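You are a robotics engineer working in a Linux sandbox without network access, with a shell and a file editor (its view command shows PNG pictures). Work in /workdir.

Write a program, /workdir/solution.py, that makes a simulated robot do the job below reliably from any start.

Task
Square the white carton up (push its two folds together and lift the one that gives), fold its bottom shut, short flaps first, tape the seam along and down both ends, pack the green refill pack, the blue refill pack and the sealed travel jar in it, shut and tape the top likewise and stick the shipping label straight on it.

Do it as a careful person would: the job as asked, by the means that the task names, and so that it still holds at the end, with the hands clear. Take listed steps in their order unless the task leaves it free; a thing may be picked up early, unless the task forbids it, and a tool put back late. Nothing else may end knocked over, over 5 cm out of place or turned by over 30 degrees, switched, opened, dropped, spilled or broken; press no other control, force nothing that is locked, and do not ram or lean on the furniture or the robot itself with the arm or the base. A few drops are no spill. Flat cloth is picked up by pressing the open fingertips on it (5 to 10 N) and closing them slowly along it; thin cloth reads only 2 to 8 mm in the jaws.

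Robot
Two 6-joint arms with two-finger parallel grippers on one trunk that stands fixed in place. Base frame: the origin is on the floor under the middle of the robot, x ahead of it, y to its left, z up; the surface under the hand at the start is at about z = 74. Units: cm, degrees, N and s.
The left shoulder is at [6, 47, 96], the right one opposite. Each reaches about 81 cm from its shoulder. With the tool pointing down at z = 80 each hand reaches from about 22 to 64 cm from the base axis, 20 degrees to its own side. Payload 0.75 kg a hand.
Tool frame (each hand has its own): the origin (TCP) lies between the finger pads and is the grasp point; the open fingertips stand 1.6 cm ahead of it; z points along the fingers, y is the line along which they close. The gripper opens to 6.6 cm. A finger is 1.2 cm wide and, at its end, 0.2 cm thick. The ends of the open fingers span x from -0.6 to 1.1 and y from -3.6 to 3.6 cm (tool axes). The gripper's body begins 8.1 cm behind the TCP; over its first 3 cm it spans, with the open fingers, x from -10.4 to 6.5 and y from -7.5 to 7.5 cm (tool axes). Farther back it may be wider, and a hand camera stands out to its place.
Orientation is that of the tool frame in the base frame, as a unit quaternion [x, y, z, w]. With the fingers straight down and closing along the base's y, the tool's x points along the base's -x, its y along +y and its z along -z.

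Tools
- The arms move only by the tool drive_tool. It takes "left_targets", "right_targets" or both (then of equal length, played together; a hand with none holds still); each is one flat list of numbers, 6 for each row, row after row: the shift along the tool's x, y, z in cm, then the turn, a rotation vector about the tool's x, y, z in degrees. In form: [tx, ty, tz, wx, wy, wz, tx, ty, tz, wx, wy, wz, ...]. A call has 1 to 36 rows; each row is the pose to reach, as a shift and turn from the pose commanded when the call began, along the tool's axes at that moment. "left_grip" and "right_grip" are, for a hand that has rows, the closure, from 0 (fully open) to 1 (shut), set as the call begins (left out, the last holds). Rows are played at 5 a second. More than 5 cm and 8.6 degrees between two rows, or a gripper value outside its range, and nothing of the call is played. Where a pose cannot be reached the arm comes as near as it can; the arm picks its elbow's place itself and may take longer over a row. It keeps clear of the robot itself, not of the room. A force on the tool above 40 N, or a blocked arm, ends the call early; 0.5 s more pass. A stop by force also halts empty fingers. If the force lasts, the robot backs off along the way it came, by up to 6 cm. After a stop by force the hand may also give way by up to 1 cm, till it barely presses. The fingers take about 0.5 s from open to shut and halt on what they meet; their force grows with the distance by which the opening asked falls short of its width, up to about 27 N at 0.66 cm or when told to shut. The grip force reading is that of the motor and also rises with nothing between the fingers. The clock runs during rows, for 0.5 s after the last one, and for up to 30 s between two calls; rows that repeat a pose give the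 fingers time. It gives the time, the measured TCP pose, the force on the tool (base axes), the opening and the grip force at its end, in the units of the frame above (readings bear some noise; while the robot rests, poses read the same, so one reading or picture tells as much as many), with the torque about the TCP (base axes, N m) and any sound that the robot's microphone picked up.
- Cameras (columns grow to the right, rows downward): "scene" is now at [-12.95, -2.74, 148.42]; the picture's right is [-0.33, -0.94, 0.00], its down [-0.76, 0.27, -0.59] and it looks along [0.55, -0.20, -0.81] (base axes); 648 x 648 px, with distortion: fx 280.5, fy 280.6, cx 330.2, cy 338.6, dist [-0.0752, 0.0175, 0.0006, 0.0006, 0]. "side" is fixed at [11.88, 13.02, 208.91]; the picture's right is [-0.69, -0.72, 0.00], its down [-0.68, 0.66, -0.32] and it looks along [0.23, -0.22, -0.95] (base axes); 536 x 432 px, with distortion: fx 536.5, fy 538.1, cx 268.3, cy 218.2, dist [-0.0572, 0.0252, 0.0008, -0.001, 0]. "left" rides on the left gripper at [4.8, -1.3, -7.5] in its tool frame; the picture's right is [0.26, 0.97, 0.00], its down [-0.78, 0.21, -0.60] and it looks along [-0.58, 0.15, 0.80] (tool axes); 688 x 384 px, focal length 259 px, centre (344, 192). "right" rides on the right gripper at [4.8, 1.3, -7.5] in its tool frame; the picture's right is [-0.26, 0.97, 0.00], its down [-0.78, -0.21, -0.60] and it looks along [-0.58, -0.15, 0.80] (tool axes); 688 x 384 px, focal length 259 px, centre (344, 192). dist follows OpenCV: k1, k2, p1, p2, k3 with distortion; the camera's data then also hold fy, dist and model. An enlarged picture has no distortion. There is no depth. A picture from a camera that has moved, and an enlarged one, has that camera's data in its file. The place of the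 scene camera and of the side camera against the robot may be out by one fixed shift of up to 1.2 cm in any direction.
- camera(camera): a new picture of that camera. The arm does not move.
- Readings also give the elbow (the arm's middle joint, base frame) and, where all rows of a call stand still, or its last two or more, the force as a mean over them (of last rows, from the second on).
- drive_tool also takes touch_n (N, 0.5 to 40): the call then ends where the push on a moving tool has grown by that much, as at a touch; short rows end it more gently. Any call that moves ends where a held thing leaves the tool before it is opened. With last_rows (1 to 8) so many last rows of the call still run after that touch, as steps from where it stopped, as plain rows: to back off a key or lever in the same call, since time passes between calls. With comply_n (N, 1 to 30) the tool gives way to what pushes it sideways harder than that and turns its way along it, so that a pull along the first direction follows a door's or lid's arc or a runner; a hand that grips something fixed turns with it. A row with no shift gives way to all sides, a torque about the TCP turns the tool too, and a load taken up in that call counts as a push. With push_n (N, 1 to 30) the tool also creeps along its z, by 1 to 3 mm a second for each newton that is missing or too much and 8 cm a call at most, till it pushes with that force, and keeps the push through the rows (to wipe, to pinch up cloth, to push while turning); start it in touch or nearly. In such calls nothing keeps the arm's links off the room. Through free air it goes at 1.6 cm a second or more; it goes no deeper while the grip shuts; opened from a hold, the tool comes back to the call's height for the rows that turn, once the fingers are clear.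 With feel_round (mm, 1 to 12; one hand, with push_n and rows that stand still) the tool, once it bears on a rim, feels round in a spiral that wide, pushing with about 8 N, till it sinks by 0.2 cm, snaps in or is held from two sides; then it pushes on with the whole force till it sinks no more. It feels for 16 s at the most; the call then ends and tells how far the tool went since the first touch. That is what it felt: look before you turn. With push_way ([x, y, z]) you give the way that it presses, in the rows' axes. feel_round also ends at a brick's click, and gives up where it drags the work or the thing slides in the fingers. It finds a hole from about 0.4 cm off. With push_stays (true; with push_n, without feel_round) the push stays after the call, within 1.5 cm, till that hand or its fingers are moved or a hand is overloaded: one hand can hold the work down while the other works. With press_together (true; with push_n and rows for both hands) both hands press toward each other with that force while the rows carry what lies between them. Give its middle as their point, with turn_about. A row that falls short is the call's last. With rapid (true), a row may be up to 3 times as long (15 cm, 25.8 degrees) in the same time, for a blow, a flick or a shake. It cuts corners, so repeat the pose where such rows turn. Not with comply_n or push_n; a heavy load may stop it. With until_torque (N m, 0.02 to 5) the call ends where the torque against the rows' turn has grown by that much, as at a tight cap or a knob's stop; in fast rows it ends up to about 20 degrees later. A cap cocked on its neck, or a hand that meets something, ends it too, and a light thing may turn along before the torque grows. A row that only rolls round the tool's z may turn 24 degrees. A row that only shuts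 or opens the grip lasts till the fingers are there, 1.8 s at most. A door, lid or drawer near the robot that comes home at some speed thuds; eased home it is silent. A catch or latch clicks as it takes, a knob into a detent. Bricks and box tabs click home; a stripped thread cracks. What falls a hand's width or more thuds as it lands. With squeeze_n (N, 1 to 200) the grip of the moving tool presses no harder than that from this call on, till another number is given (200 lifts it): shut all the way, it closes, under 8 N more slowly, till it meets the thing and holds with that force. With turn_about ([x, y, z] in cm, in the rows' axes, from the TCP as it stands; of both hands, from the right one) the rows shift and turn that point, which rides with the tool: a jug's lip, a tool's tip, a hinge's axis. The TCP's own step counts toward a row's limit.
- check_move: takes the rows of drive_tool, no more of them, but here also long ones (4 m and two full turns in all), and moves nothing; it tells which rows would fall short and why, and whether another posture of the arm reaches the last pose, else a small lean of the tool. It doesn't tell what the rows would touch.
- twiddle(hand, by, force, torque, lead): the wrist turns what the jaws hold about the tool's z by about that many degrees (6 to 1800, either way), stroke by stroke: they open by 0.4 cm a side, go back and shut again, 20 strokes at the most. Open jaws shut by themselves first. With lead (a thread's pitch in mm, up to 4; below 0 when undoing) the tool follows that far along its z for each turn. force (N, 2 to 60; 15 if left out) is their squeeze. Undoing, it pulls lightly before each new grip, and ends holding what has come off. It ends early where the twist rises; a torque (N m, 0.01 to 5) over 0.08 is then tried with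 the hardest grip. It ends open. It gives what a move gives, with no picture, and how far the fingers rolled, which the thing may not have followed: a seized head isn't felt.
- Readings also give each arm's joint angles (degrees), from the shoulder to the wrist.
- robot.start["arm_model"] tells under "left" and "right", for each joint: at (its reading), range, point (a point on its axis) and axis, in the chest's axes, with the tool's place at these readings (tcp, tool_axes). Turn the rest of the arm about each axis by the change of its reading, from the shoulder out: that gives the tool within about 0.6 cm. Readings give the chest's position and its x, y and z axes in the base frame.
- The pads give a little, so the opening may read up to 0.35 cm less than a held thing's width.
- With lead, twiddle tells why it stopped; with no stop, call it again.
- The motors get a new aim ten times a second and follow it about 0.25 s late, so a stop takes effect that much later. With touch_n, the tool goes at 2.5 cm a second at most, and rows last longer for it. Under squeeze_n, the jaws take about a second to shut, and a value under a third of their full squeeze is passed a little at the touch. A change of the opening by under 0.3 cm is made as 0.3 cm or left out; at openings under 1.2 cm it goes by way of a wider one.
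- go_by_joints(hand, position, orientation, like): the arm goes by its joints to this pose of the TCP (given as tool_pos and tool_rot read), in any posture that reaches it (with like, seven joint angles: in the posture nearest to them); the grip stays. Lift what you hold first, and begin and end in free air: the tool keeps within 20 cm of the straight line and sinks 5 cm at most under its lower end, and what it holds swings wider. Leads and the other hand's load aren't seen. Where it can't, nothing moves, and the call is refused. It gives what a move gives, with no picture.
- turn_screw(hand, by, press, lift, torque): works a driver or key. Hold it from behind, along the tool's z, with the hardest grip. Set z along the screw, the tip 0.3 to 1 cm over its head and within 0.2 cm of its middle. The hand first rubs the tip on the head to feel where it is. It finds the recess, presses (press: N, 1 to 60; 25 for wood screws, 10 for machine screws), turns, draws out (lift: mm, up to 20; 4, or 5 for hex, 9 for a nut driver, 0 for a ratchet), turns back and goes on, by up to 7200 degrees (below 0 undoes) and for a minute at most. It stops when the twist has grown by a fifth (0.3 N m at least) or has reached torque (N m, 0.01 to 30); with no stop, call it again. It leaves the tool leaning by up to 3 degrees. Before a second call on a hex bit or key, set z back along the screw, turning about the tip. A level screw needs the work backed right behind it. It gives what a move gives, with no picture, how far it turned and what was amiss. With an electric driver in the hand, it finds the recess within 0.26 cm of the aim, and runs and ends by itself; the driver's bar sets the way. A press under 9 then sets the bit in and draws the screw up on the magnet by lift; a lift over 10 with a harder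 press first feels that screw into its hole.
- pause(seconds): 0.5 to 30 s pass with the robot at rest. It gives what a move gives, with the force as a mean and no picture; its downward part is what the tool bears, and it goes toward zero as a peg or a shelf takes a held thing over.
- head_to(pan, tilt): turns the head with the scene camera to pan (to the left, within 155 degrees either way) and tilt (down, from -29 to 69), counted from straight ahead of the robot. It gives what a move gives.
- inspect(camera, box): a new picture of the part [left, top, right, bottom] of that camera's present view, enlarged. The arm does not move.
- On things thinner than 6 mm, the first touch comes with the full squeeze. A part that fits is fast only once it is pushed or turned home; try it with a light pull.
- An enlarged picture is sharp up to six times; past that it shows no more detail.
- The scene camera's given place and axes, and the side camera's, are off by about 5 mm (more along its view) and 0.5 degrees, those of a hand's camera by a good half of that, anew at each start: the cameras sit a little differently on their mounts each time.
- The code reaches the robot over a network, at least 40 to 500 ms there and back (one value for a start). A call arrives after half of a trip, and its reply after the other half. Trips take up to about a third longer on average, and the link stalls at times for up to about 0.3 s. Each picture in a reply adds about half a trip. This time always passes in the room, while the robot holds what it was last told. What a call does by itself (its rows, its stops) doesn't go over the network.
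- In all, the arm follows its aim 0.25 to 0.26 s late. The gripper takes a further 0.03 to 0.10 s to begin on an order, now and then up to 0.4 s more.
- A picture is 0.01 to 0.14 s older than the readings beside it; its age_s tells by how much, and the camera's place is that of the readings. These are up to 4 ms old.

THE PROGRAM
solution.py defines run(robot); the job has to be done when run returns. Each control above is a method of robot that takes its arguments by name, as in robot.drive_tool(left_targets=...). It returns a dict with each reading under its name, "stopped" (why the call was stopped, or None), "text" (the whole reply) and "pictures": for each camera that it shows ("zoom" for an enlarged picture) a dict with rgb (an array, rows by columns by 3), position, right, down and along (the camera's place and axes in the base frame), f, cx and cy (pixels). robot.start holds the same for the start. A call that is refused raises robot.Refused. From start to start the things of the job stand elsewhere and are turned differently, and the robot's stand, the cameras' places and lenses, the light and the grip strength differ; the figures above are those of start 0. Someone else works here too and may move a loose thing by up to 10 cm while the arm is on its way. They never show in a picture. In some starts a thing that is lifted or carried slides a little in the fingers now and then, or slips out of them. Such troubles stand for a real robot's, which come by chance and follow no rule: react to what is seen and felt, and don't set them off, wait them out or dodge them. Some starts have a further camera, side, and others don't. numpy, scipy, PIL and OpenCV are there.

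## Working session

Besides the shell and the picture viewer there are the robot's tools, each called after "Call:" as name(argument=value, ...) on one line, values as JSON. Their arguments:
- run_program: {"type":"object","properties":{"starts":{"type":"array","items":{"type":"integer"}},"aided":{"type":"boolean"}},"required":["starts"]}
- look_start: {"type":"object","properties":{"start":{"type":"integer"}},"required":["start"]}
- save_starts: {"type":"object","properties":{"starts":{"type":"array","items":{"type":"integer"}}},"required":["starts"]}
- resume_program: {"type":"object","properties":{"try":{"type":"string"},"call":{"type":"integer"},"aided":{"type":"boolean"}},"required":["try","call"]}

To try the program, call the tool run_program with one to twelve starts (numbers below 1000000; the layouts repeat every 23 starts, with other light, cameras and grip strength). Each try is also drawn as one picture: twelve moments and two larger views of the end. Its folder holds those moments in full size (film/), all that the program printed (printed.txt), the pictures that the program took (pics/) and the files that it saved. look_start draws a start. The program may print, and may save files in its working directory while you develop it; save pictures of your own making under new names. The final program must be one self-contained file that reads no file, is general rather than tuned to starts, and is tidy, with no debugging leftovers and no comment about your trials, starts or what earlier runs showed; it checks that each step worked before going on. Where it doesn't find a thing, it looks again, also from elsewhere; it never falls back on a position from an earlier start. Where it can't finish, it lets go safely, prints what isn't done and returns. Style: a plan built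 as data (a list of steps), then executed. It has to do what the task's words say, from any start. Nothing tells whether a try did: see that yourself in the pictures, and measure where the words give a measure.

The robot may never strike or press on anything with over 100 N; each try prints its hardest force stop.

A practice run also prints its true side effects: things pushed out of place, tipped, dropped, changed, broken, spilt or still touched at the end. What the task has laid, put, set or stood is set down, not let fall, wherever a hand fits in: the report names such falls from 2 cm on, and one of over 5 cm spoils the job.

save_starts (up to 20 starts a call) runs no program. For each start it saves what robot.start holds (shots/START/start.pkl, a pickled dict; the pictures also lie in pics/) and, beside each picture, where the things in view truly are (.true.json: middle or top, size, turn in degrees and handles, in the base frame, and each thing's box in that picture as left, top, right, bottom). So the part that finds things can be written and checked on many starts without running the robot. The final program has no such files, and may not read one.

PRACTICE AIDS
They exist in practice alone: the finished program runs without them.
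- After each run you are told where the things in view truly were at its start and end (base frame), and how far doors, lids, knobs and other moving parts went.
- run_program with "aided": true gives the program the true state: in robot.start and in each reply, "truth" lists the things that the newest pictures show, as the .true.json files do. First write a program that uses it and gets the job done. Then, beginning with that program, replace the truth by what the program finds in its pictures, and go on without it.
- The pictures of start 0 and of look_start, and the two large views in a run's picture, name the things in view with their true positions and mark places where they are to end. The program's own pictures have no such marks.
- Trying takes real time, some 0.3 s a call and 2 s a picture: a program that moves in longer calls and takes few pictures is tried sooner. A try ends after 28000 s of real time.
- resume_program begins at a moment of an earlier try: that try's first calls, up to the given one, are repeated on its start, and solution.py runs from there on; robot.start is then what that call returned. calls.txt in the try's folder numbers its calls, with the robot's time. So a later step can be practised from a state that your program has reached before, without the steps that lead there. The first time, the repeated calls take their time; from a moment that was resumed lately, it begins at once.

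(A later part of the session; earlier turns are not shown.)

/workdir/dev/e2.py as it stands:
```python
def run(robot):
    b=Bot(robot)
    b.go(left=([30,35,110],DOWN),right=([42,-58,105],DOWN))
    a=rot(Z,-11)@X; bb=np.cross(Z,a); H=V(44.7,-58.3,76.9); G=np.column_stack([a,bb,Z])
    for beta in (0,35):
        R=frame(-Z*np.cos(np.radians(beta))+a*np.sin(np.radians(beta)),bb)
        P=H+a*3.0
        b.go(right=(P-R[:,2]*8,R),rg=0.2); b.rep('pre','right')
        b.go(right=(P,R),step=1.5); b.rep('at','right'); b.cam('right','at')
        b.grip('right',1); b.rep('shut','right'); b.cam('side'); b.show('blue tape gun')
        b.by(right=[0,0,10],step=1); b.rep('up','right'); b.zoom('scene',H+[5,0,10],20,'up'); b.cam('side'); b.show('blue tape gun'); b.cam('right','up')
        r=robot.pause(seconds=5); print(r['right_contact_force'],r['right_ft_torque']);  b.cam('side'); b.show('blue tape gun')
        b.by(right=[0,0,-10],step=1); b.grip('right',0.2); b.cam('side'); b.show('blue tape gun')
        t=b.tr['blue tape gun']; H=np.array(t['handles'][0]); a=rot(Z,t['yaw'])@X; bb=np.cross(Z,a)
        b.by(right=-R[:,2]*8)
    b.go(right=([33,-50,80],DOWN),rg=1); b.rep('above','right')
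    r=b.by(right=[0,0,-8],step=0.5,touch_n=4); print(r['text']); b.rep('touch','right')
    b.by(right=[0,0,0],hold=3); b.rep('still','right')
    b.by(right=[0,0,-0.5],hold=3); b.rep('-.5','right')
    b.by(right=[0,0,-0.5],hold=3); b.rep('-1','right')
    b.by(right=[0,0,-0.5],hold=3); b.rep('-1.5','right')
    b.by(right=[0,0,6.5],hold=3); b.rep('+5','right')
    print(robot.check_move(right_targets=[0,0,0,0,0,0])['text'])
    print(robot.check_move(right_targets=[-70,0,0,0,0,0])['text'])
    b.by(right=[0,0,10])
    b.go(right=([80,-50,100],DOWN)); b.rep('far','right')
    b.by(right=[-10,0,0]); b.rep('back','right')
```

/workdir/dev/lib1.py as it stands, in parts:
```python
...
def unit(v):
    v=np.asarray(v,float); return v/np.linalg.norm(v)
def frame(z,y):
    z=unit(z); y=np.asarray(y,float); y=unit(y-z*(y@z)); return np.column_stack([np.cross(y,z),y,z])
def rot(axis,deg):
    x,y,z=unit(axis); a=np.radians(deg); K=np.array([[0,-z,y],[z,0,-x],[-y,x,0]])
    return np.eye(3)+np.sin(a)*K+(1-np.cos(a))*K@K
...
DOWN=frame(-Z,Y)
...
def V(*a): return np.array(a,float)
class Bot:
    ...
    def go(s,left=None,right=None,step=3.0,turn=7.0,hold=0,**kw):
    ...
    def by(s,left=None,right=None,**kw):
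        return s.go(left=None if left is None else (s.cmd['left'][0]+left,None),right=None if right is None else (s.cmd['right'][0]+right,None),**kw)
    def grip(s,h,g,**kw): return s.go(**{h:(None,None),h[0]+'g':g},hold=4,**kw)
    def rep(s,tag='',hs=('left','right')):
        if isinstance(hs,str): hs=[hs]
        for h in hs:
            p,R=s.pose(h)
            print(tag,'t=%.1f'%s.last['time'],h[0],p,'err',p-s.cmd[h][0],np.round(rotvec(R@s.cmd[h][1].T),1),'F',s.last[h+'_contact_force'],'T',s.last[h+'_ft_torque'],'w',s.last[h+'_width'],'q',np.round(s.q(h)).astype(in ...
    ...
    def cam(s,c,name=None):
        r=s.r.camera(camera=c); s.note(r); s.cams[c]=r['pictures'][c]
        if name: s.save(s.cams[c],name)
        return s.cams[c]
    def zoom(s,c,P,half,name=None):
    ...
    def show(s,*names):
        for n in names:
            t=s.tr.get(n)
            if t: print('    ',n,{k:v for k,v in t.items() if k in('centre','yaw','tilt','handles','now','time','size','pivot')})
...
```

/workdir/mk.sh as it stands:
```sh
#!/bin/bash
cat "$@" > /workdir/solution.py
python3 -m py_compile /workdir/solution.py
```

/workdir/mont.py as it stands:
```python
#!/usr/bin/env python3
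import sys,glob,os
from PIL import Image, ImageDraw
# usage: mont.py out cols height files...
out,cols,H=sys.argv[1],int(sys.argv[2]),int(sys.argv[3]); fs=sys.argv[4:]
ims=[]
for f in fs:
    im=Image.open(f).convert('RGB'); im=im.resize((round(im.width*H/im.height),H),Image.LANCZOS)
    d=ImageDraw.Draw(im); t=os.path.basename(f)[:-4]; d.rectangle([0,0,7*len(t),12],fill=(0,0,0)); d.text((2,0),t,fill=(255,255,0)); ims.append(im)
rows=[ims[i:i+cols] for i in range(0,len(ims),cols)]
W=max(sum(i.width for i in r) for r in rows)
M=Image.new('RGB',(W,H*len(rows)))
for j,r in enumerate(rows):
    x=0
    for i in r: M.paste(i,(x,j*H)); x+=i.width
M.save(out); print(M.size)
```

Call:
run_program(starts=[0], aided=true)

```text
start 0: the program ran to its end; ended at 36 s after 29 calls; force stops 0; side effects: order gun is still touched; picture: runs/007_start0/film.png
truly, at the start (base frame, cm): white carton middle [47.8, -23.3, 74.2], turned -80.0 degrees; refill pack middle [31.2, 4.2, 76.0], turned -88.0 degrees; white carton inside top [42.4, -24.3, 81.8], turned -80.0 degrees; refill pack middle [40.9, 2.7, 76.0], turned 113.0 degrees; sealed travel jar middle [41.4, 14.2, 79.1], turned -78.0 degrees; shipping label middle [55.4, 3.3, 81.5], turned -67.0 degrees; white carton left bottom flap middle [37.8, -21.5, 74.8], turned to 0.0 degrees (shut 90.0, open 0.0); white carton front bottom flap middle [38.0, -25.1, 74.2], turned to 0.0 degrees (shut 90.0, open 0.0); white carton back bottom flap middle [40.7, -39.8, 75.1], turned to 0.0 degrees (shut 90.0, open 0.0); white carton left wall middle [47.1, -19.8, 74.8], turned to 2.0 degrees (shut 90.0, open 0.0); label feeder middle [57.8, 4.3, 77.7], turned -67.0 degrees; white carton back wall middle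 [50.4, -38.1, 75.1], turned to 178.0 degrees (shut 90.0, open 0.0); white carton left top flap middle [56.5, -18.2, 74.8], turned to 0.0 degrees (shut 90.0, open 0.0); white carton front top flap middle [57.5, -21.5, 74.2], turned to 0.0 degrees (shut 90.0, open 0.0); white carton back top flap middle [60.2, -36.3, 75.1], turned to 0.0 degrees (shut 90.0, open 0.0)
truly, at the end (base frame, cm): white carton middle [47.8, -23.3, 74.2], turned -80.0 degrees; refill pack middle [31.2, 4.2, 76.0], turned -88.0 degrees; white carton inside top [42.4, -24.3, 81.8], turned -80.0 degrees; refill pack middle [40.9, 2.7, 76.0], turned 113.0 degrees; sealed travel jar middle [41.4, 14.2, 79.1], turned -78.0 degrees; shipping label middle [55.4, 3.3, 81.5], turned -67.0 degrees; blue tape gun middle [39.7, -45.5, 104.7], turned 111.0 degrees; white carton right bottom flap middle [41.7, -43.2, 74.4], turned to -0.0 degrees (shut 90.0, open 0.0); white carton back bottom flap middle [40.7, -39.8, 75.1], turned to 0.0 degrees (shut 90.0, open 0.0); white carton right wall middle [51.1, -41.5, 74.4], turned to 2.0 degrees (shut 90.0, open 0.0); white carton back wall middle [50.4, -38.1, 75.1], turned to 178.0 degrees (shut 90.0, open 0.0); white carton back top flap middle [60.2, -36.3, 75.1], turned to 0.0 degrees (shut 90.0, open 0.0)
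truly, parts that move: white carton left bottom flap turns from 90 (shut) to 0 (open) degrees: 0 at the start, 0 to 0 on the way, 0 at the end; white carton front bottom flap turns from 90 (shut) to 0 (open) degrees: 0 at the start, 0 to 0 on the way, 0 at the end; white carton back bottom flap turns from 90 (shut) to 0 (open) degrees: 0 at the start, 0 to 0 on the way, 0 at the end; white carton left wall turns from 90 (shut) to 0 (open) degrees: 2 at the start, 2 to 2 on the way, 2 at the end; white carton back wall turns from 90 (shut) to 0 (open) degrees: 178 at the start, 178 to 178 on the way, 178 at the end; white carton left top flap turns from 90 (shut) to 0 (open) degrees: 0 at the start, 0 to 0 on the way, 0 at the end; white carton front top flap turns from 90 (shut) to 0 (open) degrees: 0 at the start, 0 to 0 on the way, 0 at the end; white carton back top flap turns from 90 (shut) to 0 (open) degrees: 0 at the start, 0 to 0 on the way, 0 at the end
.0, 'tilt': 0, 'handles': [[44.7, -58.4, 76.9]], 'time': 10.6}
35 t=13.9 r [ 49.61 -58.97  89.64] err [-0.58  0.4  -1.79] [1.1 2.4 0.2] F [1.6, -2.6, -10.7] T [-0.1, 0.0, 0.18] w 2.16 q [-18   8 132 -27 -14  22]
     blue tape gun {'centre': [58.5, -59.5, 84.7], 'size': [30.7, 12.5, 5.8], 'yaw': -11.0, 'tilt': 33, 'handles': [[50.3, -59.6, 89.6]], 'time': 13.9}
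TEXT ["right hand out of reach, approached as far as the arm can: row 2 (row 2: the arm can't take that pose from this posture; short by 0.7 cm and 2.0 degrees)"]
50 t=15.8 r [ 50.62 -59.2   90.78] err [0. 0. 0.] [0. 0. 0.] F [0.6, -3.1, -6.5] T [0.08, 0.05, 0.16] w 2.16 q [-18   8 127 -52  -7  48]
     blue tape gun {'centre': [59.2, -59.5, 85.3], 'size': [30.7, 12.5, 5.8], 'yaw': -11.0, 'tilt': 36, 'handles': [[51.3, -59.7, 90.6]], 'time': 15.8}
up t=18.5 r [ 46.96 -59.22  98.91] err [ 0.34 -0.02  0.13] [ 0.1 -0.2  0.3] F [8.9, -2.1, -7.6] T [-0.14, 0.0, -0.18] w 2.16 q [ -20   -8  128 -145  -14  140]
     blue tape gun {'centre': [51.2, -57.8, 89.5], 'size': [30.7, 12.5, 5.8], 'yaw': 1.0, 'tilt': 72, 'handles': [[47.8, -59.6, 98.2]], 'time': 18.5}
     blue tape gun {'centre': [51.2, -57.8, 89.6], 'size': [30.7, 12.5, 5.8], 'yaw': 1.0, 'tilt': 72, 'handles': [[47.7, -59.6, 98.3]], 'time': 18.5}
!! limit right 4 [ -16.89   -9.42  113.   -175.38  -46.17  171.88]
TEXT ['right hand out of reach, approached as far as the arm can: row 8 (row 8: joint 4 at its end (1 is at the shoulder); short by 1.0 cm and 4.0 degrees)']
up t=27.9 r [ 44.03 -57.15 104.55] err [0. 0. 0.] [0. 0. 0.] F [-8.1, 2.9, -8.5] T [-0.36, -0.23, 0.0] w 2.16 q [ -17   -8  106 -175  -59  172]
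     blue tape gun {'centre': [43.9, -54.5, 94.3], 'size': [30.7, 12.5, 5.8], 'yaw': 135.0, 'tilt': 98, 'handles': [[44.5, -57.2, 103.4]], 'time': 27.9}
lean t=31.8 r [ 42.04 -55.12 108.05] err [ 0.04 -0.12  0.05] [-0.9 -0.7  0.5] F [-7.3, 5.4, -8.8] T [-0.63, -0.26, -0.13] w 2.18 q [ -28    5   85 -152  -98  165]
     blue tape gun {'centre': [38.9, -48.0, 101.0], 'size': [30.7, 12.5, 5.8], 'yaw': 125.0, 'tilt': 117, 'handles': [[42.1, -54.5, 107.1]], 'time': 31.8}
!! limit right 7 [ -37.37   11.38   90.62 -126.26 -105.8   155.61]
lean t=35.2 r [ 42.2  -55.06 108.06] err [ 0.2  -0.06  0.06] [-3.6 -0.9 -0.2] F [-0.4, -0.1, -1.3] T [-0.81, -0.1, -0.21] w 2.16 q [ -37   10   90 -128 -104  155]
     blue tape gun {'centre': [39.7, -45.5, 104.7], 'size': [30.7, 12.5, 5.8], 'yaw': 111.0, 'tilt': 108, 'handles': [[42.4, -54.1, 107.6]], 'time': 35.2}
```

```bash
cd /workdir; D=runs/007_start0; head -4 $D/printed.txt | cut -c1-260; ./mont.py tmp/m.png 4 330 $D/v0[1-9]*.png $D/v10*.png
```

```text
pre t=6.8 r [ 42.63 -57.5   82.08] err [0.38 0.32 0.18] [ 0.7 -0.1 -0. ] F [2.5, 1.3, 5.0] T [0.05, 0.16, -0.11] w 5.29 q [-20  18 149 -12 -42   4]
at t=8.3 r [ 44.22 -57.77  77.04] err [0.01 0.43 0.14] [ 1.1  0.2 -0.2] F [-3.8, 0.4, 6.4] T [0.06, 0.31, 0.12] w 5.29 q [-19  32 143 -10 -49   2]
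shut t=10.6 r [ 44.31 -57.73  76.96] err [0.1  0.47 0.06] [0.3 0.2 0.2] F [-2.3, -0.5, 5.3] T [-0.09, 0.35, 0.14] w 2.3 q [-19  32 143  -9 -49   1]
     blue tape gun {'centre': [54.2, -58.5, 76.9], 'size': [30.7, 12.5, 5.8], 'yaw': -11.0, 'tilt': 0, 'handles': [[44.7, -58.4, 76.9]], 'time': 10.6}
(1842, 990)
```

View /workdir/tmp/m.png

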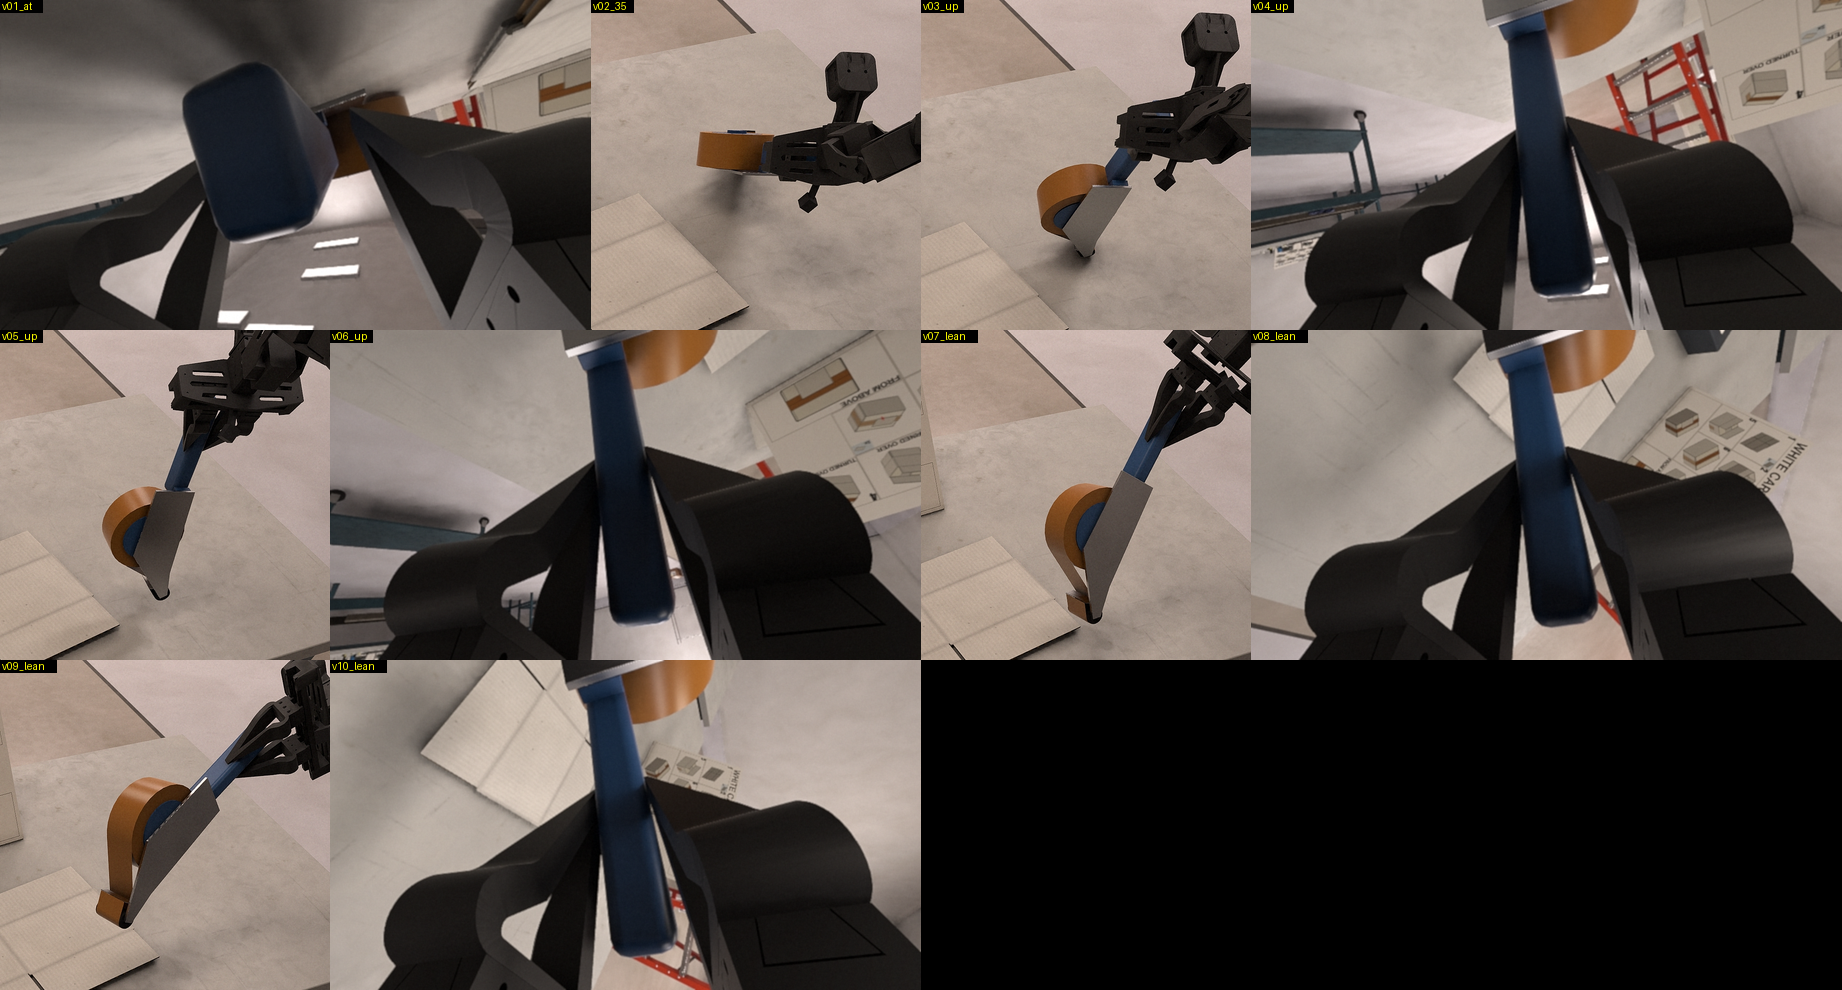

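```bash
cd /workdir; cat > dev/e4.py <<'E'
def gunpose(b):
    b.cam('side'); t=b.tr['blue tape gun']; H=np.array(t['handles'][0]); C=np.array(t['centre']); return H,C
def run(robot):
    b=Bot(robot)
    b.go(left=([30,35,110],DOWN),right=([42,-58,95],DOWN))
    a=rot(Z,-11)@X; bb=np.cross(Z,a); H=V(44.7,-58.3,76.9)
    def tool(p): return frame(rot(bb,p)@a,bb)
    R=tool(90); P=H
    b.go(right=(P+Z*6,R),rg=0.2)
    b.go(right=(P,R),step=1.5)
    b.grip('right',1); b.rep('shut','right')
    N=H+a*24-Z*2.9
    def at(th): return N+rot(bb,th)@(P-N)
    b.go(right=[(at(t)+Z*1.0-a*t/70*22,R) for t in range(10,71,10)],step=1.5); b.rep('70','right'); b.cam('side'); b.show('blue tape gun')
    b.go(right=(V(38,-50,104),rot(Y,14)@DOWN),step=1.5); b.rep('over','right'); b.cam('side'); b.show('blue tape gun')
    b.go(right=(V(34,-50,104),DOWN),step=1.5); b.rep('hang','right'); b.cam('side'); b.show('blue tape gun'); b.cam('right','hang')
    O=V(0,-3.8,23.15)
    def gun(roller,lean):
        R=rot(X,lean)@DOWN; return np.array(roller)-R@O,R
    b.go(right=gun([31,-53,80],25),step=1.5); b.rep('above','right'); b.cam('side'); b.show('blue tape gun'); b.zoom('scene',[31,-55,80],10,'above')
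    for i in range(12):
        b.by(right=[0,0,-0.5]); b.rep('down','right')
        if b.last['right_contact_force'][2]>7: break
    b.cam('side'); b.show('blue tape gun'); b.zoom('scene',[31,-55,78],10,'touch')
    for i in range(3):
        b.by(right=[0,-4,0],step=0.7); b.rep('pull','right'); b.zoom('scene',[31,-58,78],11,'pull')
    b.by(right=[0,0,4],step=0.7); b.rep('lift','right'); b.zoom('scene',[31,-58,78],11,'lift')
    b.by(right=[0,0,4],step=0.7); b.rep('lift','right'); b.zoom('scene',[31,-58,80],11,'lift')
E
./mk.sh dev/lib1.py dev/e4.py
```

```text
(no output)
```

Call:
run_program(starts=[0], aided=true)

```text
start 0: the program ran to its end; ended at 43 s after 38 calls; force stops 0; side effects: order gun is still touched; picture: runs/008_start0/film.png
truly, at the start (base frame, cm): white carton middle [47.8, -23.3, 74.2], turned -80.0 degrees; refill pack middle [31.2, 4.2, 76.0], turned -88.0 degrees; white carton inside top [42.4, -24.3, 81.8], turned -80.0 degrees; refill pack middle [40.9, 2.7, 76.0], turned 113.0 degrees; sealed travel jar middle [41.4, 14.2, 79.1], turned -78.0 degrees; shipping label middle [55.4, 3.3, 81.5], turned -67.0 degrees; white carton left bottom flap middle [37.8, -21.5, 74.8], turned to 0.0 degrees (shut 90.0, open 0.0); white carton front bottom flap middle [38.0, -25.1, 74.2], turned to 0.0 degrees (shut 90.0, open 0.0); white carton back bottom flap middle [40.7, -39.8, 75.1], turned to 0.0 degrees (shut 90.0, open 0.0); white carton left wall middle [47.1, -19.8, 74.8], turned to 2.0 degrees (shut 90.0, open 0.0); label feeder middle [57.8, 4.3, 77.7], turned -67.0 degrees; white carton back wall middle [50.4, -38.1, 75.1], turned to 178.0 degrees (shut 90.0, open 0.0); white carton left top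 flap middle [56.5, -18.2, 74.8], turned to 0.0 degrees (shut 90.0, open 0.0); white carton front top flap middle [57.5, -21.5, 74.2], turned to 0.0 degrees (shut 90.0, open 0.0); white carton back top flap middle [60.2, -36.3, 75.1], turned to 0.0 degrees (shut 90.0, open 0.0)
truly, at the end (base frame, cm): white carton middle [47.8, -23.3, 74.2], turned -80.0 degrees; refill pack middle [31.2, 4.2, 76.0], turned -88.0 degrees; white carton inside top [42.4, -24.3, 81.8], turned -80.0 degrees; refill pack middle [40.9, 2.7, 76.0], turned 113.0 degrees; sealed travel jar middle [41.4, 14.2, 79.1], turned -78.0 degrees; shipping label middle [55.4, 3.3, 81.5], turned -67.0 degrees; blue tape gun middle [35.5, -66.3, 95.3], turned 40.0 degrees; white carton back bottom flap middle [40.7, -39.8, 75.1], turned to 0.0 degrees (shut 90.0, open 0.0)
truly, parts that move: white carton left bottom flap turns from 90 (shut) to 0 (open) degrees: 0 at the start, 0 to 0 on the way, 0 at the end; white carton front bottom flap turns from 90 (shut) to 0 (open) degrees: 0 at the start, 0 to 0 on the way, 0 at the end; white carton back bottom flap turns from 90 (shut) to 0 (open) degrees: 0 at the start, 0 to 0 on the way, 0 at the end; white carton left wall turns from 90 (shut) to 0 (open) degrees: 2 at the start, 2 to 2 on the way, 2 at the end; white carton back wall turns from 90 (shut) to 0 (open) degrees: 178 at the start, 178 to 178 on the way, 178 at the end; white carton left top flap turns from 90 (shut) to 0 (open) degrees: 0 at the start, 0 to 0 on the way, 0 at the end; white carton front top flap turns from 90 (shut) to 0 (open) degrees: 0 at the start, 0 to 0 on the way, 0 at the end; white carton back top flap turns from 90 (shut) to 0 (open) degrees: 0 at the start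, 0 to 0 on the way, 0 at the end
11] w 2.16 q [-40  -5 108  19  94 -41]
down t=22.3 r [ 30.84 -59.35 101.08] err [-0.16 -0.01 -0.01] [ 0.4  0.6 -0.5] F [-0.3, -0.7, 1.0] T [-0.21, 0.51, 0.11] w 2.16 q [-40  -5 109  19  93 -41]
down t=23.2 r [ 30.82 -59.31 100.64] err [-0.18  0.03  0.05] [ 0.4  0.7 -0.4] F [0.2, -0.5, 0.3] T [-0.15, 0.46, 0.12] w 2.16 q [-40  -5 109  19  92 -42]
down t=24.0 r [ 30.81 -59.29 100.2 ] err [-0.19  0.05  0.11] [ 0.4  0.7 -0.4] F [0.0, -0.1, 0.4] T [-0.15, 0.48, 0.12] w 2.16 q [-40  -4 110  19  92 -42]
down t=24.9 r [ 30.86 -59.34  99.58] err [-0.14 -0.   -0.01] [ 0.4  0.6 -0.5] F [0.3, -0.4, 0.9] T [-0.14, 0.46, 0.1] w 2.16 q [-40  -4 111  19  90 -42]
down t=25.7 r [ 30.75 -59.24  99.07] err [-0.25  0.1  -0.02] [ 0.5  0.4 -0.4] F [-0.4, -0.2, 0.5] T [-0.19, 0.49, 0.12] w 2.16 q [-40  -4 112  19  89 -43]
down t=26.6 r [ 30.85 -59.32  98.5 ] err [-0.15  0.02 -0.09] [ 0.4  0.6 -0.5] F [-0.9, -0.6, 0.5] T [-0.17, 0.5, 0.1] w 2.16 q [-40  -3 112  19  88 -43]
down t=27.5 r [ 30.86 -59.32  98.1 ] err [-0.14  0.02  0.01] [ 0.5  0.5 -0.3] F [-0.8, -0.1, 0.1] T [-0.14, 0.48, 0.17] w 2.16 q [-40  -3 113  19  88 -43]
down t=28.4 r [ 31.07 -59.24  97.84] err [0.07 0.1  0.25] [ 0.7 -0.5  0.2] F [0.3, -0.7, 6.6] T [0.18, 0.12, 0.11] w 2.16 q [-40  -3 113  20  87 -44]
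down t=29.2 r [ 31.06 -59.15  97.5 ] err [0.06 0.19 0.41] [ 0.8 -0.8  0.4] F [-0.2, -1.1, 6.2] T [0.26, 0.04, 0.09] w 2.18 q [-40  -3 114  20  86 -45]
down t=30.1 r [ 31.13 -59.17  96.95] err [0.13 0.17 0.36] [ 0.9 -0.8  0.6] F [0.8, -0.6, 6.9] T [0.32, 0.0, 0.16] w 2.18 q [-40  -2 114  20  85 -46]
     blue tape gun {'centre': [36.0, -54.0, 89.4], 'size': [30.7, 12.5, 5.8], 'yaw': 39.0, 'tilt': 68, 'handles': [[31.6, -59.0, 96.2]], 'time': 30.1}
pull t=32.8 r [ 31.02 -62.72  96.46] err [ 0.02  0.62 -0.13] [ 1.2 -0.7  0.7] F [-5.2, 6.6, -1.7] T [0.01, -0.5, -0.11] w 2.16 q [-45   2 110  19  87 -50]
pull t=35.2 r [ 31.14 -66.83  96.32] err [ 0.14  0.51 -0.27] [ 1.3 -0.7  0.7] F [-5.2, 6.0, -0.6] T [-0.01, -0.49, -0.07] w 2.16 q [-49   8 103  17  89 -53]
pull t=37.6 r [ 31.15 -70.93  96.34] err [ 0.15  0.41 -0.25] [ 1.2 -0.7  0.4] F [-4.0, 7.9, -1.8] T [-0.09, -0.41, -0.1] w 2.16 q [-53  14  95  16  93 -56]
lift t=40.0 r [ 30.86 -71.22  99.08] err [-0.14  0.12 -1.51] [ 2.3  1.5 -0.4] F [1.2, -2.6, -11.0] T [-0.49, 0.04, -0.06] w 2.16 q [-53  13  90  15  99 -53]
lift t=42.5 r [ 30.94 -71.4  103.13] err [-0.06 -0.06 -1.46] [ 2.2  1.7 -0.4] F [3.1, -2.9, -9.8] T [-0.62, 0.17, -0.04] w 2.16 q [-53  12  84  16 106 -51]
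```

```bash
cd /workdir; D=runs/008_start0; head -10 $D/printed.txt | cut -c1-200; ./mont.py tmp/m.png 4 400 $D/v0[2-9]*.png
```

```text
shut t=7.8 r [ 45.06 -57.72  77.2 ] err [0.36 0.58 0.3 ] [ 0.4 -0.2  0.4] F [0.5, -0.2, 4.4] T [-0.02, 0.3, -0.08] w 2.18 q [-16  30 107   1  43  -6]
70 t=12.3 r [ 40.93 -57.3   97.58] err [-0.35  0.34 -0.96] [1.3 1.1 0.2] F [-3.8, 1.6, -8.5] T [-0.03, -0.07, -0.01] w 2.18 q [-17   4 101   1  76  -6]
     blue tape gun {'centre': [46.0, -56.8, 88.5], 'size': [30.7, 12.5, 5.8], 'yaw': -13.0, 'tilt': 63, 'handles': [[41.4, -57.4, 96.7]], 'time': 12.3}
over t=14.6 r [ 37.91 -49.99 102.83] err [-0.09  0.01 -1.17] [ 0.6  1.7 -0.4] F [2.9, -0.3, -10.3] T [-0.11, -0.15, 0.04] w 2.16 q [-5  3 94 -1 99 -5]
     blue tape gun {'centre': [40.1, -48.4, 92.7], 'size': [30.7, 12.5, 5.8], 'yaw': -5.0, 'tilt': 78, 'handles': [[38.1, -49.9, 101.9]], 'time': 14.6}
hang t=16.1 r [ 34.04 -49.91 103.54] err [ 0.04  0.09 -0.46] [0.5 1.3 0. ] F [9.5, -0.3, -0.8] T [-0.06, 0.43, -0.01] w 2.18 q [ -6 -14 109   0  86  -6]
     blue tape gun {'centre': [38.0, -48.2, 93.9], 'size': [30.7, 12.5, 5.8], 'yaw': -2.0, 'tilt': 69, 'handles': [[34.5, -49.8, 102.6]], 'time': 16.1}
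above t=18.9 r [ 30.77 -59.22 102.21] err [-0.23  0.12 -0.38] [ 0.1  0.9 -0.9] F [-6.0, 5.2, -7.3] T [-0.58, 0.16, -0.08] w 2.16 q [-40  -6 107  19  95 -40]
     blue tape gun {'centre': [34.9, -54.1, 94.0], 'size': [30.7, 12.5, 5.8], 'yaw': 45.0, 'tilt': 73, 'handles': [[31.3, -59.0, 101.4]], 'time': 18.9}
down t=20.6 r [ 30.88 -59.26 102.01] err [-0.12  0.08 -0.08] [ 0.1  0.6 -0.5] F [0.6, 0.5, 0.4] T [-0.17, 0.48, 0.1] w 2.16 q [-40  -5 108  19  94 -40]
(1600, 800)
```

View /workdir/tmp/m.png

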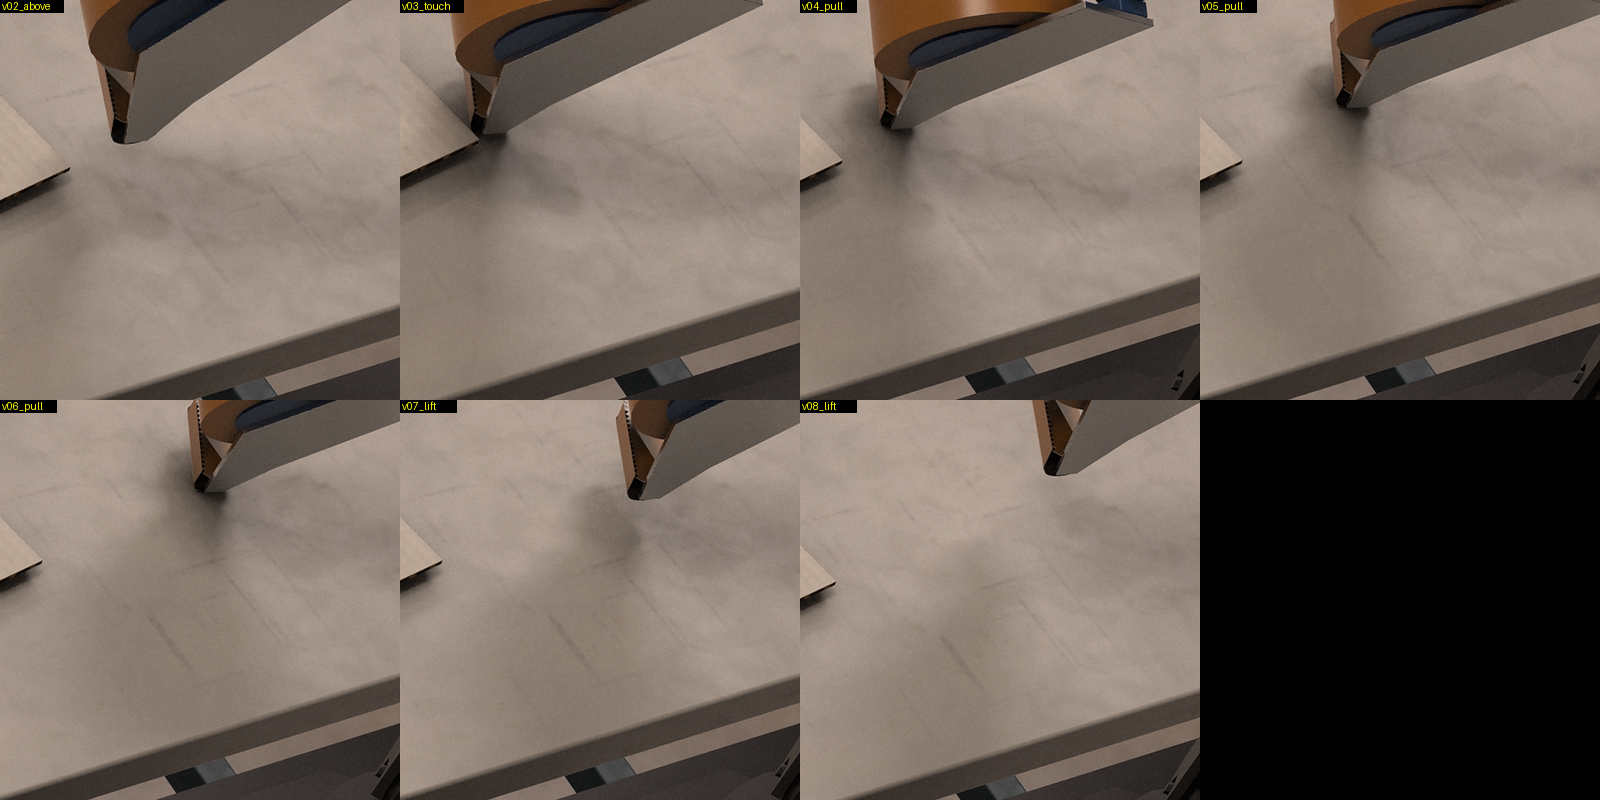

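```bash
cd /workdir; cat > dev/e4.py <<'E'
def gunpose(b):
    b.cam('side'); t=b.tr['blue tape gun']; H=np.array(t['handles'][0]); C=np.array(t['centre']); print('    gun',H,C-H,t['yaw'],t['tilt']); return H,C
def pickgun(b):
    a=rot(Z,-11)@X; bb=np.cross(Z,a); H=V(44.7,-58.3,76.9)
    def tool(p): return frame(rot(bb,p)@a,bb)
    R=tool(90); P=H
    b.go(right=(P+Z*8,R),rg=0.2)
    b.go(right=(P,R),step=1.5)
    b.grip('right',1)
    N=H+a*24-Z*2.9
    def at(th): return N+rot(bb,th)@(P-N)
    b.go(right=[(at(t)+Z*1.5-a*t/70*20,tool(90-t/70*25)) for t in range(10,71,10)],step=1.5); gunpose(b)
    b.by(right=[0,0,4],step=1); gunpose(b)
    b.go(right=(V(34,-50,104),DOWN),step=1.5,turn=4); b.rep('hang','right'); gunpose(b); b.cam('right','hang')
O=V(0,-3.8,23.15)
def gun(roller,lean,yaw=0,side=0):
    R=rot(Z,yaw)@rot(Y,side)@rot(X,lean)@DOWN; return np.array(roller)-R@O,R
def run(robot):
    b=Bot(robot)
    b.go(left=([30,35,110],DOWN),right=([42,-58,95],DOWN))
    pickgun(b)
    b.go(right=gun([31,-53,80],25),step=1.5); H,C=gunpose(b)
    side=np.degrees((C-H)[0]/8.5)
    b.go(right=gun([31,-53,80],25,0,side),step=1.5); H,C=gunpose(b);  b.zoom('scene',[31,-55,80],10,'above')
    for i in range(14):
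        b.by(right=[0,0,-0.5])
        if b.last['right_contact_force'][2]>9: break
    b.rep('down','right')
    gunpose(b); b.zoom('scene',[31,-55,78],10,'touch')
    for i in range(3):
        b.by(right=[0,-4,0],step=0.7); b.rep('pull','right'); b.zoom('scene',[31,-58,78],11,'pull')
    b.by(right=[0,0,4],step=0.7); b.rep('lift','right'); b.zoom('scene',[31,-58,78],11,'lift')
    b.by(right=[0,0,4],step=0.7); b.rep('lift','right'); b.zoom('scene',[31,-58,80],11,'lift')
E
./mk.sh dev/lib1.py dev/e4.py
```

```text
(no output)
```

Call:
run_program(starts=[0], aided=true)

```text
start 0: the program ran to its end; ended at 41 s after 36 calls; force stops 0; side effects: order gun is still touched; picture: runs/009_start0/film.png
truly, at the start (base frame, cm): white carton middle [47.8, -23.3, 74.2], turned -80.0 degrees; refill pack middle [31.2, 4.2, 76.0], turned -88.0 degrees; white carton inside top [42.4, -24.3, 81.8], turned -80.0 degrees; refill pack middle [40.9, 2.7, 76.0], turned 113.0 degrees; sealed travel jar middle [41.4, 14.2, 79.1], turned -78.0 degrees; shipping label middle [55.4, 3.3, 81.5], turned -67.0 degrees; white carton left bottom flap middle [37.8, -21.5, 74.8], turned to 0.0 degrees (shut 90.0, open 0.0); white carton front bottom flap middle [38.0, -25.1, 74.2], turned to 0.0 degrees (shut 90.0, open 0.0); white carton back bottom flap middle [40.7, -39.8, 75.1], turned to 0.0 degrees (shut 90.0, open 0.0); white carton left wall middle [47.1, -19.8, 74.8], turned to 2.0 degrees (shut 90.0, open 0.0); label feeder middle [57.8, 4.3, 77.7], turned -67.0 degrees; white carton back wall middle [50.4, -38.1, 75.1], turned to 178.0 degrees (shut 90.0, open 0.0); white carton left top flap middle [56.5, -18.2, 74.8], turned to 0.0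 degrees (shut 90.0, open 0.0); white carton front top flap middle [57.5, -21.5, 74.2], turned to 0.0 degrees (shut 90.0, open 0.0); white carton back top flap middle [60.2, -36.3, 75.1], turned to 0.0 degrees (shut 90.0, open 0.0)
truly, at the end (base frame, cm): white carton middle [47.8, -23.3, 74.2], turned -80.0 degrees; refill pack middle [31.2, 4.2, 76.0], turned -88.0 degrees; white carton inside top [42.4, -24.3, 81.8], turned -80.0 degrees; refill pack middle [40.9, 2.7, 76.0], turned 113.0 degrees; sealed travel jar middle [41.4, 14.2, 79.1], turned -78.0 degrees; shipping label middle [55.4, 3.3, 81.5], turned -67.0 degrees; blue tape gun middle [31.0, -65.5, 96.1], turned 89.0 degrees
truly, parts that move: white carton left bottom flap turns from 90 (shut) to 0 (open) degrees: 0 at the start, 0 to 0 on the way, 0 at the end; white carton front bottom flap turns from 90 (shut) to 0 (open) degrees: 0 at the start, 0 to 0 on the way, 0 at the end; white carton back bottom flap turns from 90 (shut) to 0 (open) degrees: 0 at the start, 0 to 0 on the way, 0 at the end; white carton left wall turns from 90 (shut) to 0 (open) degrees: 2 at the start, 2 to 2 on the way, 2 at the end; white carton back wall turns from 90 (shut) to 0 (open) degrees: 178 at the start, 178 to 178 on the way, 178 at the end; white carton left top flap turns from 90 (shut) to 0 (open) degrees: 0 at the start, 0 to 0 on the way, 0 at the end; white carton front top flap turns from 90 (shut) to 0 (open) degrees: 0 at the start, 0 to 0 on the way, 0 at the end; white carton back top flap turns from 90 (shut) to 0 (open) degrees: 0 at the start, 0 to 0 on the way, 0 at the end
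    gun [ 43.7 -58.1  96.6] [ 4.9  0.9 -8.1] -10.0 61
    gun [ 44.  -58.1 100.4] [ 3.6  1.3 -8.7] -7.0 70
hang t=17.0 r [ 34.07 -50.08 103.36] err [ 0.07 -0.08 -0.64] [ 0.7  0.6 -0. ] F [7.4, -0.3, -5.4] T [-0.06, -0.34, 0.0] w 2.16 q [ -7 -14 110   1  85  -7]
    gun [ 34.5 -50.  101.9] [-0.4  2.  -9.3] 155.0 94
    gun [ 31.4 -58.7 100.9] [-0.3  5.6 -7.6] 96.0 95
    gun [ 30.9 -59.  100.6] [-0.1  5.7 -7.6] 94.0 93
down t=28.6 r [ 30.29 -59.25  99.07] err [0.09 0.09 0.5 ] [ 0.5 -0.5 -0.1] F [-1.0, -1.3, 10.6] T [0.47, 0.24, 0.2] w 2.18 q [-42  -6 114  20  88 -46]
    gun [ 31.  -58.9  97.8] [ 0.1  5.7 -7.6] 90.0 92
pull t=31.2 r [ 30.27 -62.65  98.58] err [0.07 0.69 0.01] [ 1.2 -0.6  0. ] F [-4.3, 6.5, 0.8] T [0.39, -0.37, -0.14] w 2.18 q [-46  -1 110  20  90 -50]
pull t=33.7 r [ 30.33 -66.76  98.47] err [ 0.13  0.58 -0.1 ] [ 1.4 -0.7  0. ] F [-4.6, 7.2, 0.5] T [0.41, -0.34, -0.17] w 2.21 q [-51   5 103  18  92 -54]
pull t=36.1 r [ 30.35 -70.61  98.39] err [ 0.15  0.73 -0.18] [ 1.4 -0.7  0.1] F [-4.7, 7.9, 0.5] T [0.46, -0.38, -0.1] w 2.21 q [-54  10  95  17  95 -57]
lift t=38.6 r [ 30.07 -71.13 101.07] err [-0.13  0.21 -1.5 ] [1.9 1.  0. ] F [1.4, -1.2, -9.2] T [-0.58, -0.11, -0.08] w 2.16 q [-54  10  90  16 101 -55]
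lift t=41.1 r [ 30.18 -71.56 105.  ] err [-0.02 -0.22 -1.57] [ 1.8  1.2 -0. ] F [2.1, -2.4, -9.2] T [-0.64, -0.06, -0.05] w 2.16 q [-54  10  83  17 108 -52]
```

```bash
cd /workdir; D=runs/009_start0; ./mont.py tmp/m.png 4 400 $D/v0[2-9]*.png
```

```text
(1600, 800)
```

View /workdir/tmp/m.png

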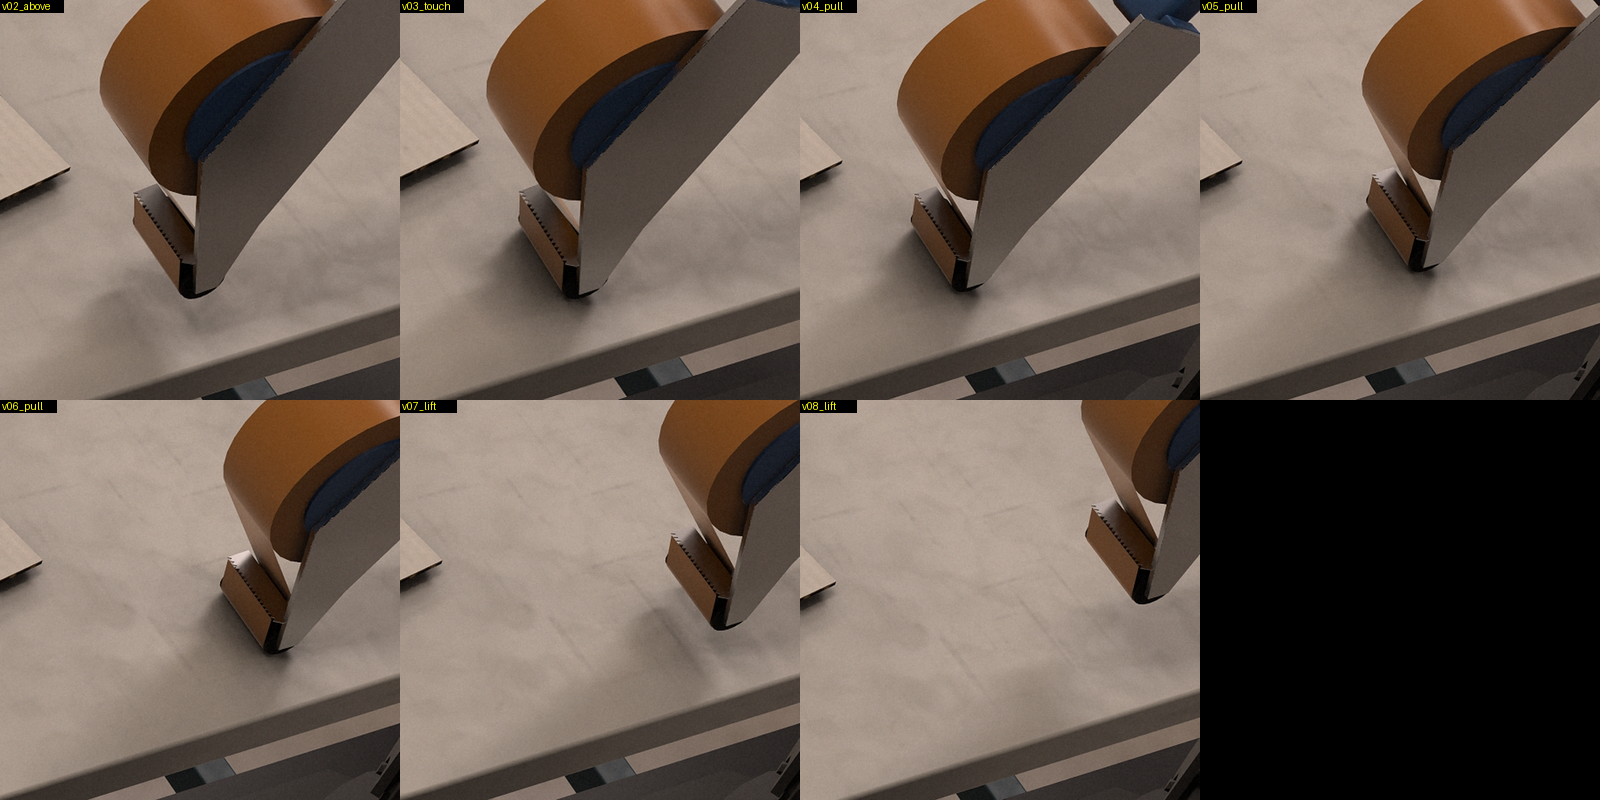

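```bash
cd /workdir; cat > dev/gun0.py <<'E'
def gunpose(b):
    b.cam('side'); t=b.tr['blue tape gun']; H=np.array(t['handles'][0]); C=np.array(t['centre']); print('    gun',H,C-H,t['yaw'],t['tilt']); return H,C
def pickgun(b):
    H,C=gunpose(b)
    a=rot(Z,b.tr['blue tape gun']['yaw'])@X; bb=np.cross(Z,a)
    def tool(p): return frame(rot(bb,p)@a,bb)
    R=tool(90); P=H
    b.go(right=(P+Z*10,R),rg=0.2)
    b.go(right=(P,R),step=1.5)
    b.grip('right',1)
    N=H+a*24-Z*2.9
    def at(th): return N+rot(bb,th)@(P-N)
    b.go(right=[(at(t)+Z*1.5-a*t/70*(H[0]-24),tool(90-t/70*25)) for t in range(10,71,10)],step=1.5)
    b.by(right=[0,0,4],step=1)
    b.go(right=(V(34,-50,104),DOWN),step=1.5,turn=4); gunpose(b)
O=V(0,-3.8,23.15)
def gun(roller,lean,yaw=0,side=0):
    R=rot(Z,yaw)@rot(Y,side)@rot(X,lean)@DOWN; return np.array(roller)-R@O,R
def press(b,h,d,F,step=0.4,n=14):
    d=unit(d)
    for i in range(n):
        b.by(**{h:d*step})
        if -np.array(b.last[h+'_contact_force'])@d>F: break
    b.rep('press',h)
E
cat > dev/e5.py <<'E'
def run(robot):
    b=Bot(robot)
    b.go(left=([30,20,105],DOWN),right=([32,-45,100],DOWN))
    pickgun(b)
    R=rot(X,-35)@DOWN
    b.go(left=[([40,-4,90],R),([40,-4,79],R)],lg=1); press(b,'left',-Z,14)
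    b.go(right=gun([40,-19,80],25),step=1.5); H,C=gunpose(b)
    side=np.degrees((C-H)[0]/8.5)
    b.go(right=gun([40,-19,80],25,0,side),step=1.5); H,C=gunpose(b)
    c=[40,-24,79]
    press(b,'right',-Z,5)
    gunpose(b); b.zoom('scene',c,11,'touch')
    for i in range(3):
        b.by(right=[0,-4,0],step=0.7); b.rep('pull','right'); b.zoom('scene',c,11,'pull')
    b.by(right=[0,0,4],step=0.7); b.rep('lift','right'); b.zoom('scene',c,11,'lift')
    for l in (5,-15,-30):
        b.go(right=gun([40,-31,79.5],l,0,side),step=1.5); b.rep('lean','right'); b.zoom('scene',c,11,'lean')
    b.cam('left','left')
E
./mk.sh dev/lib1.py dev/gun0.py dev/e5.py
```

```text
(no output)
```

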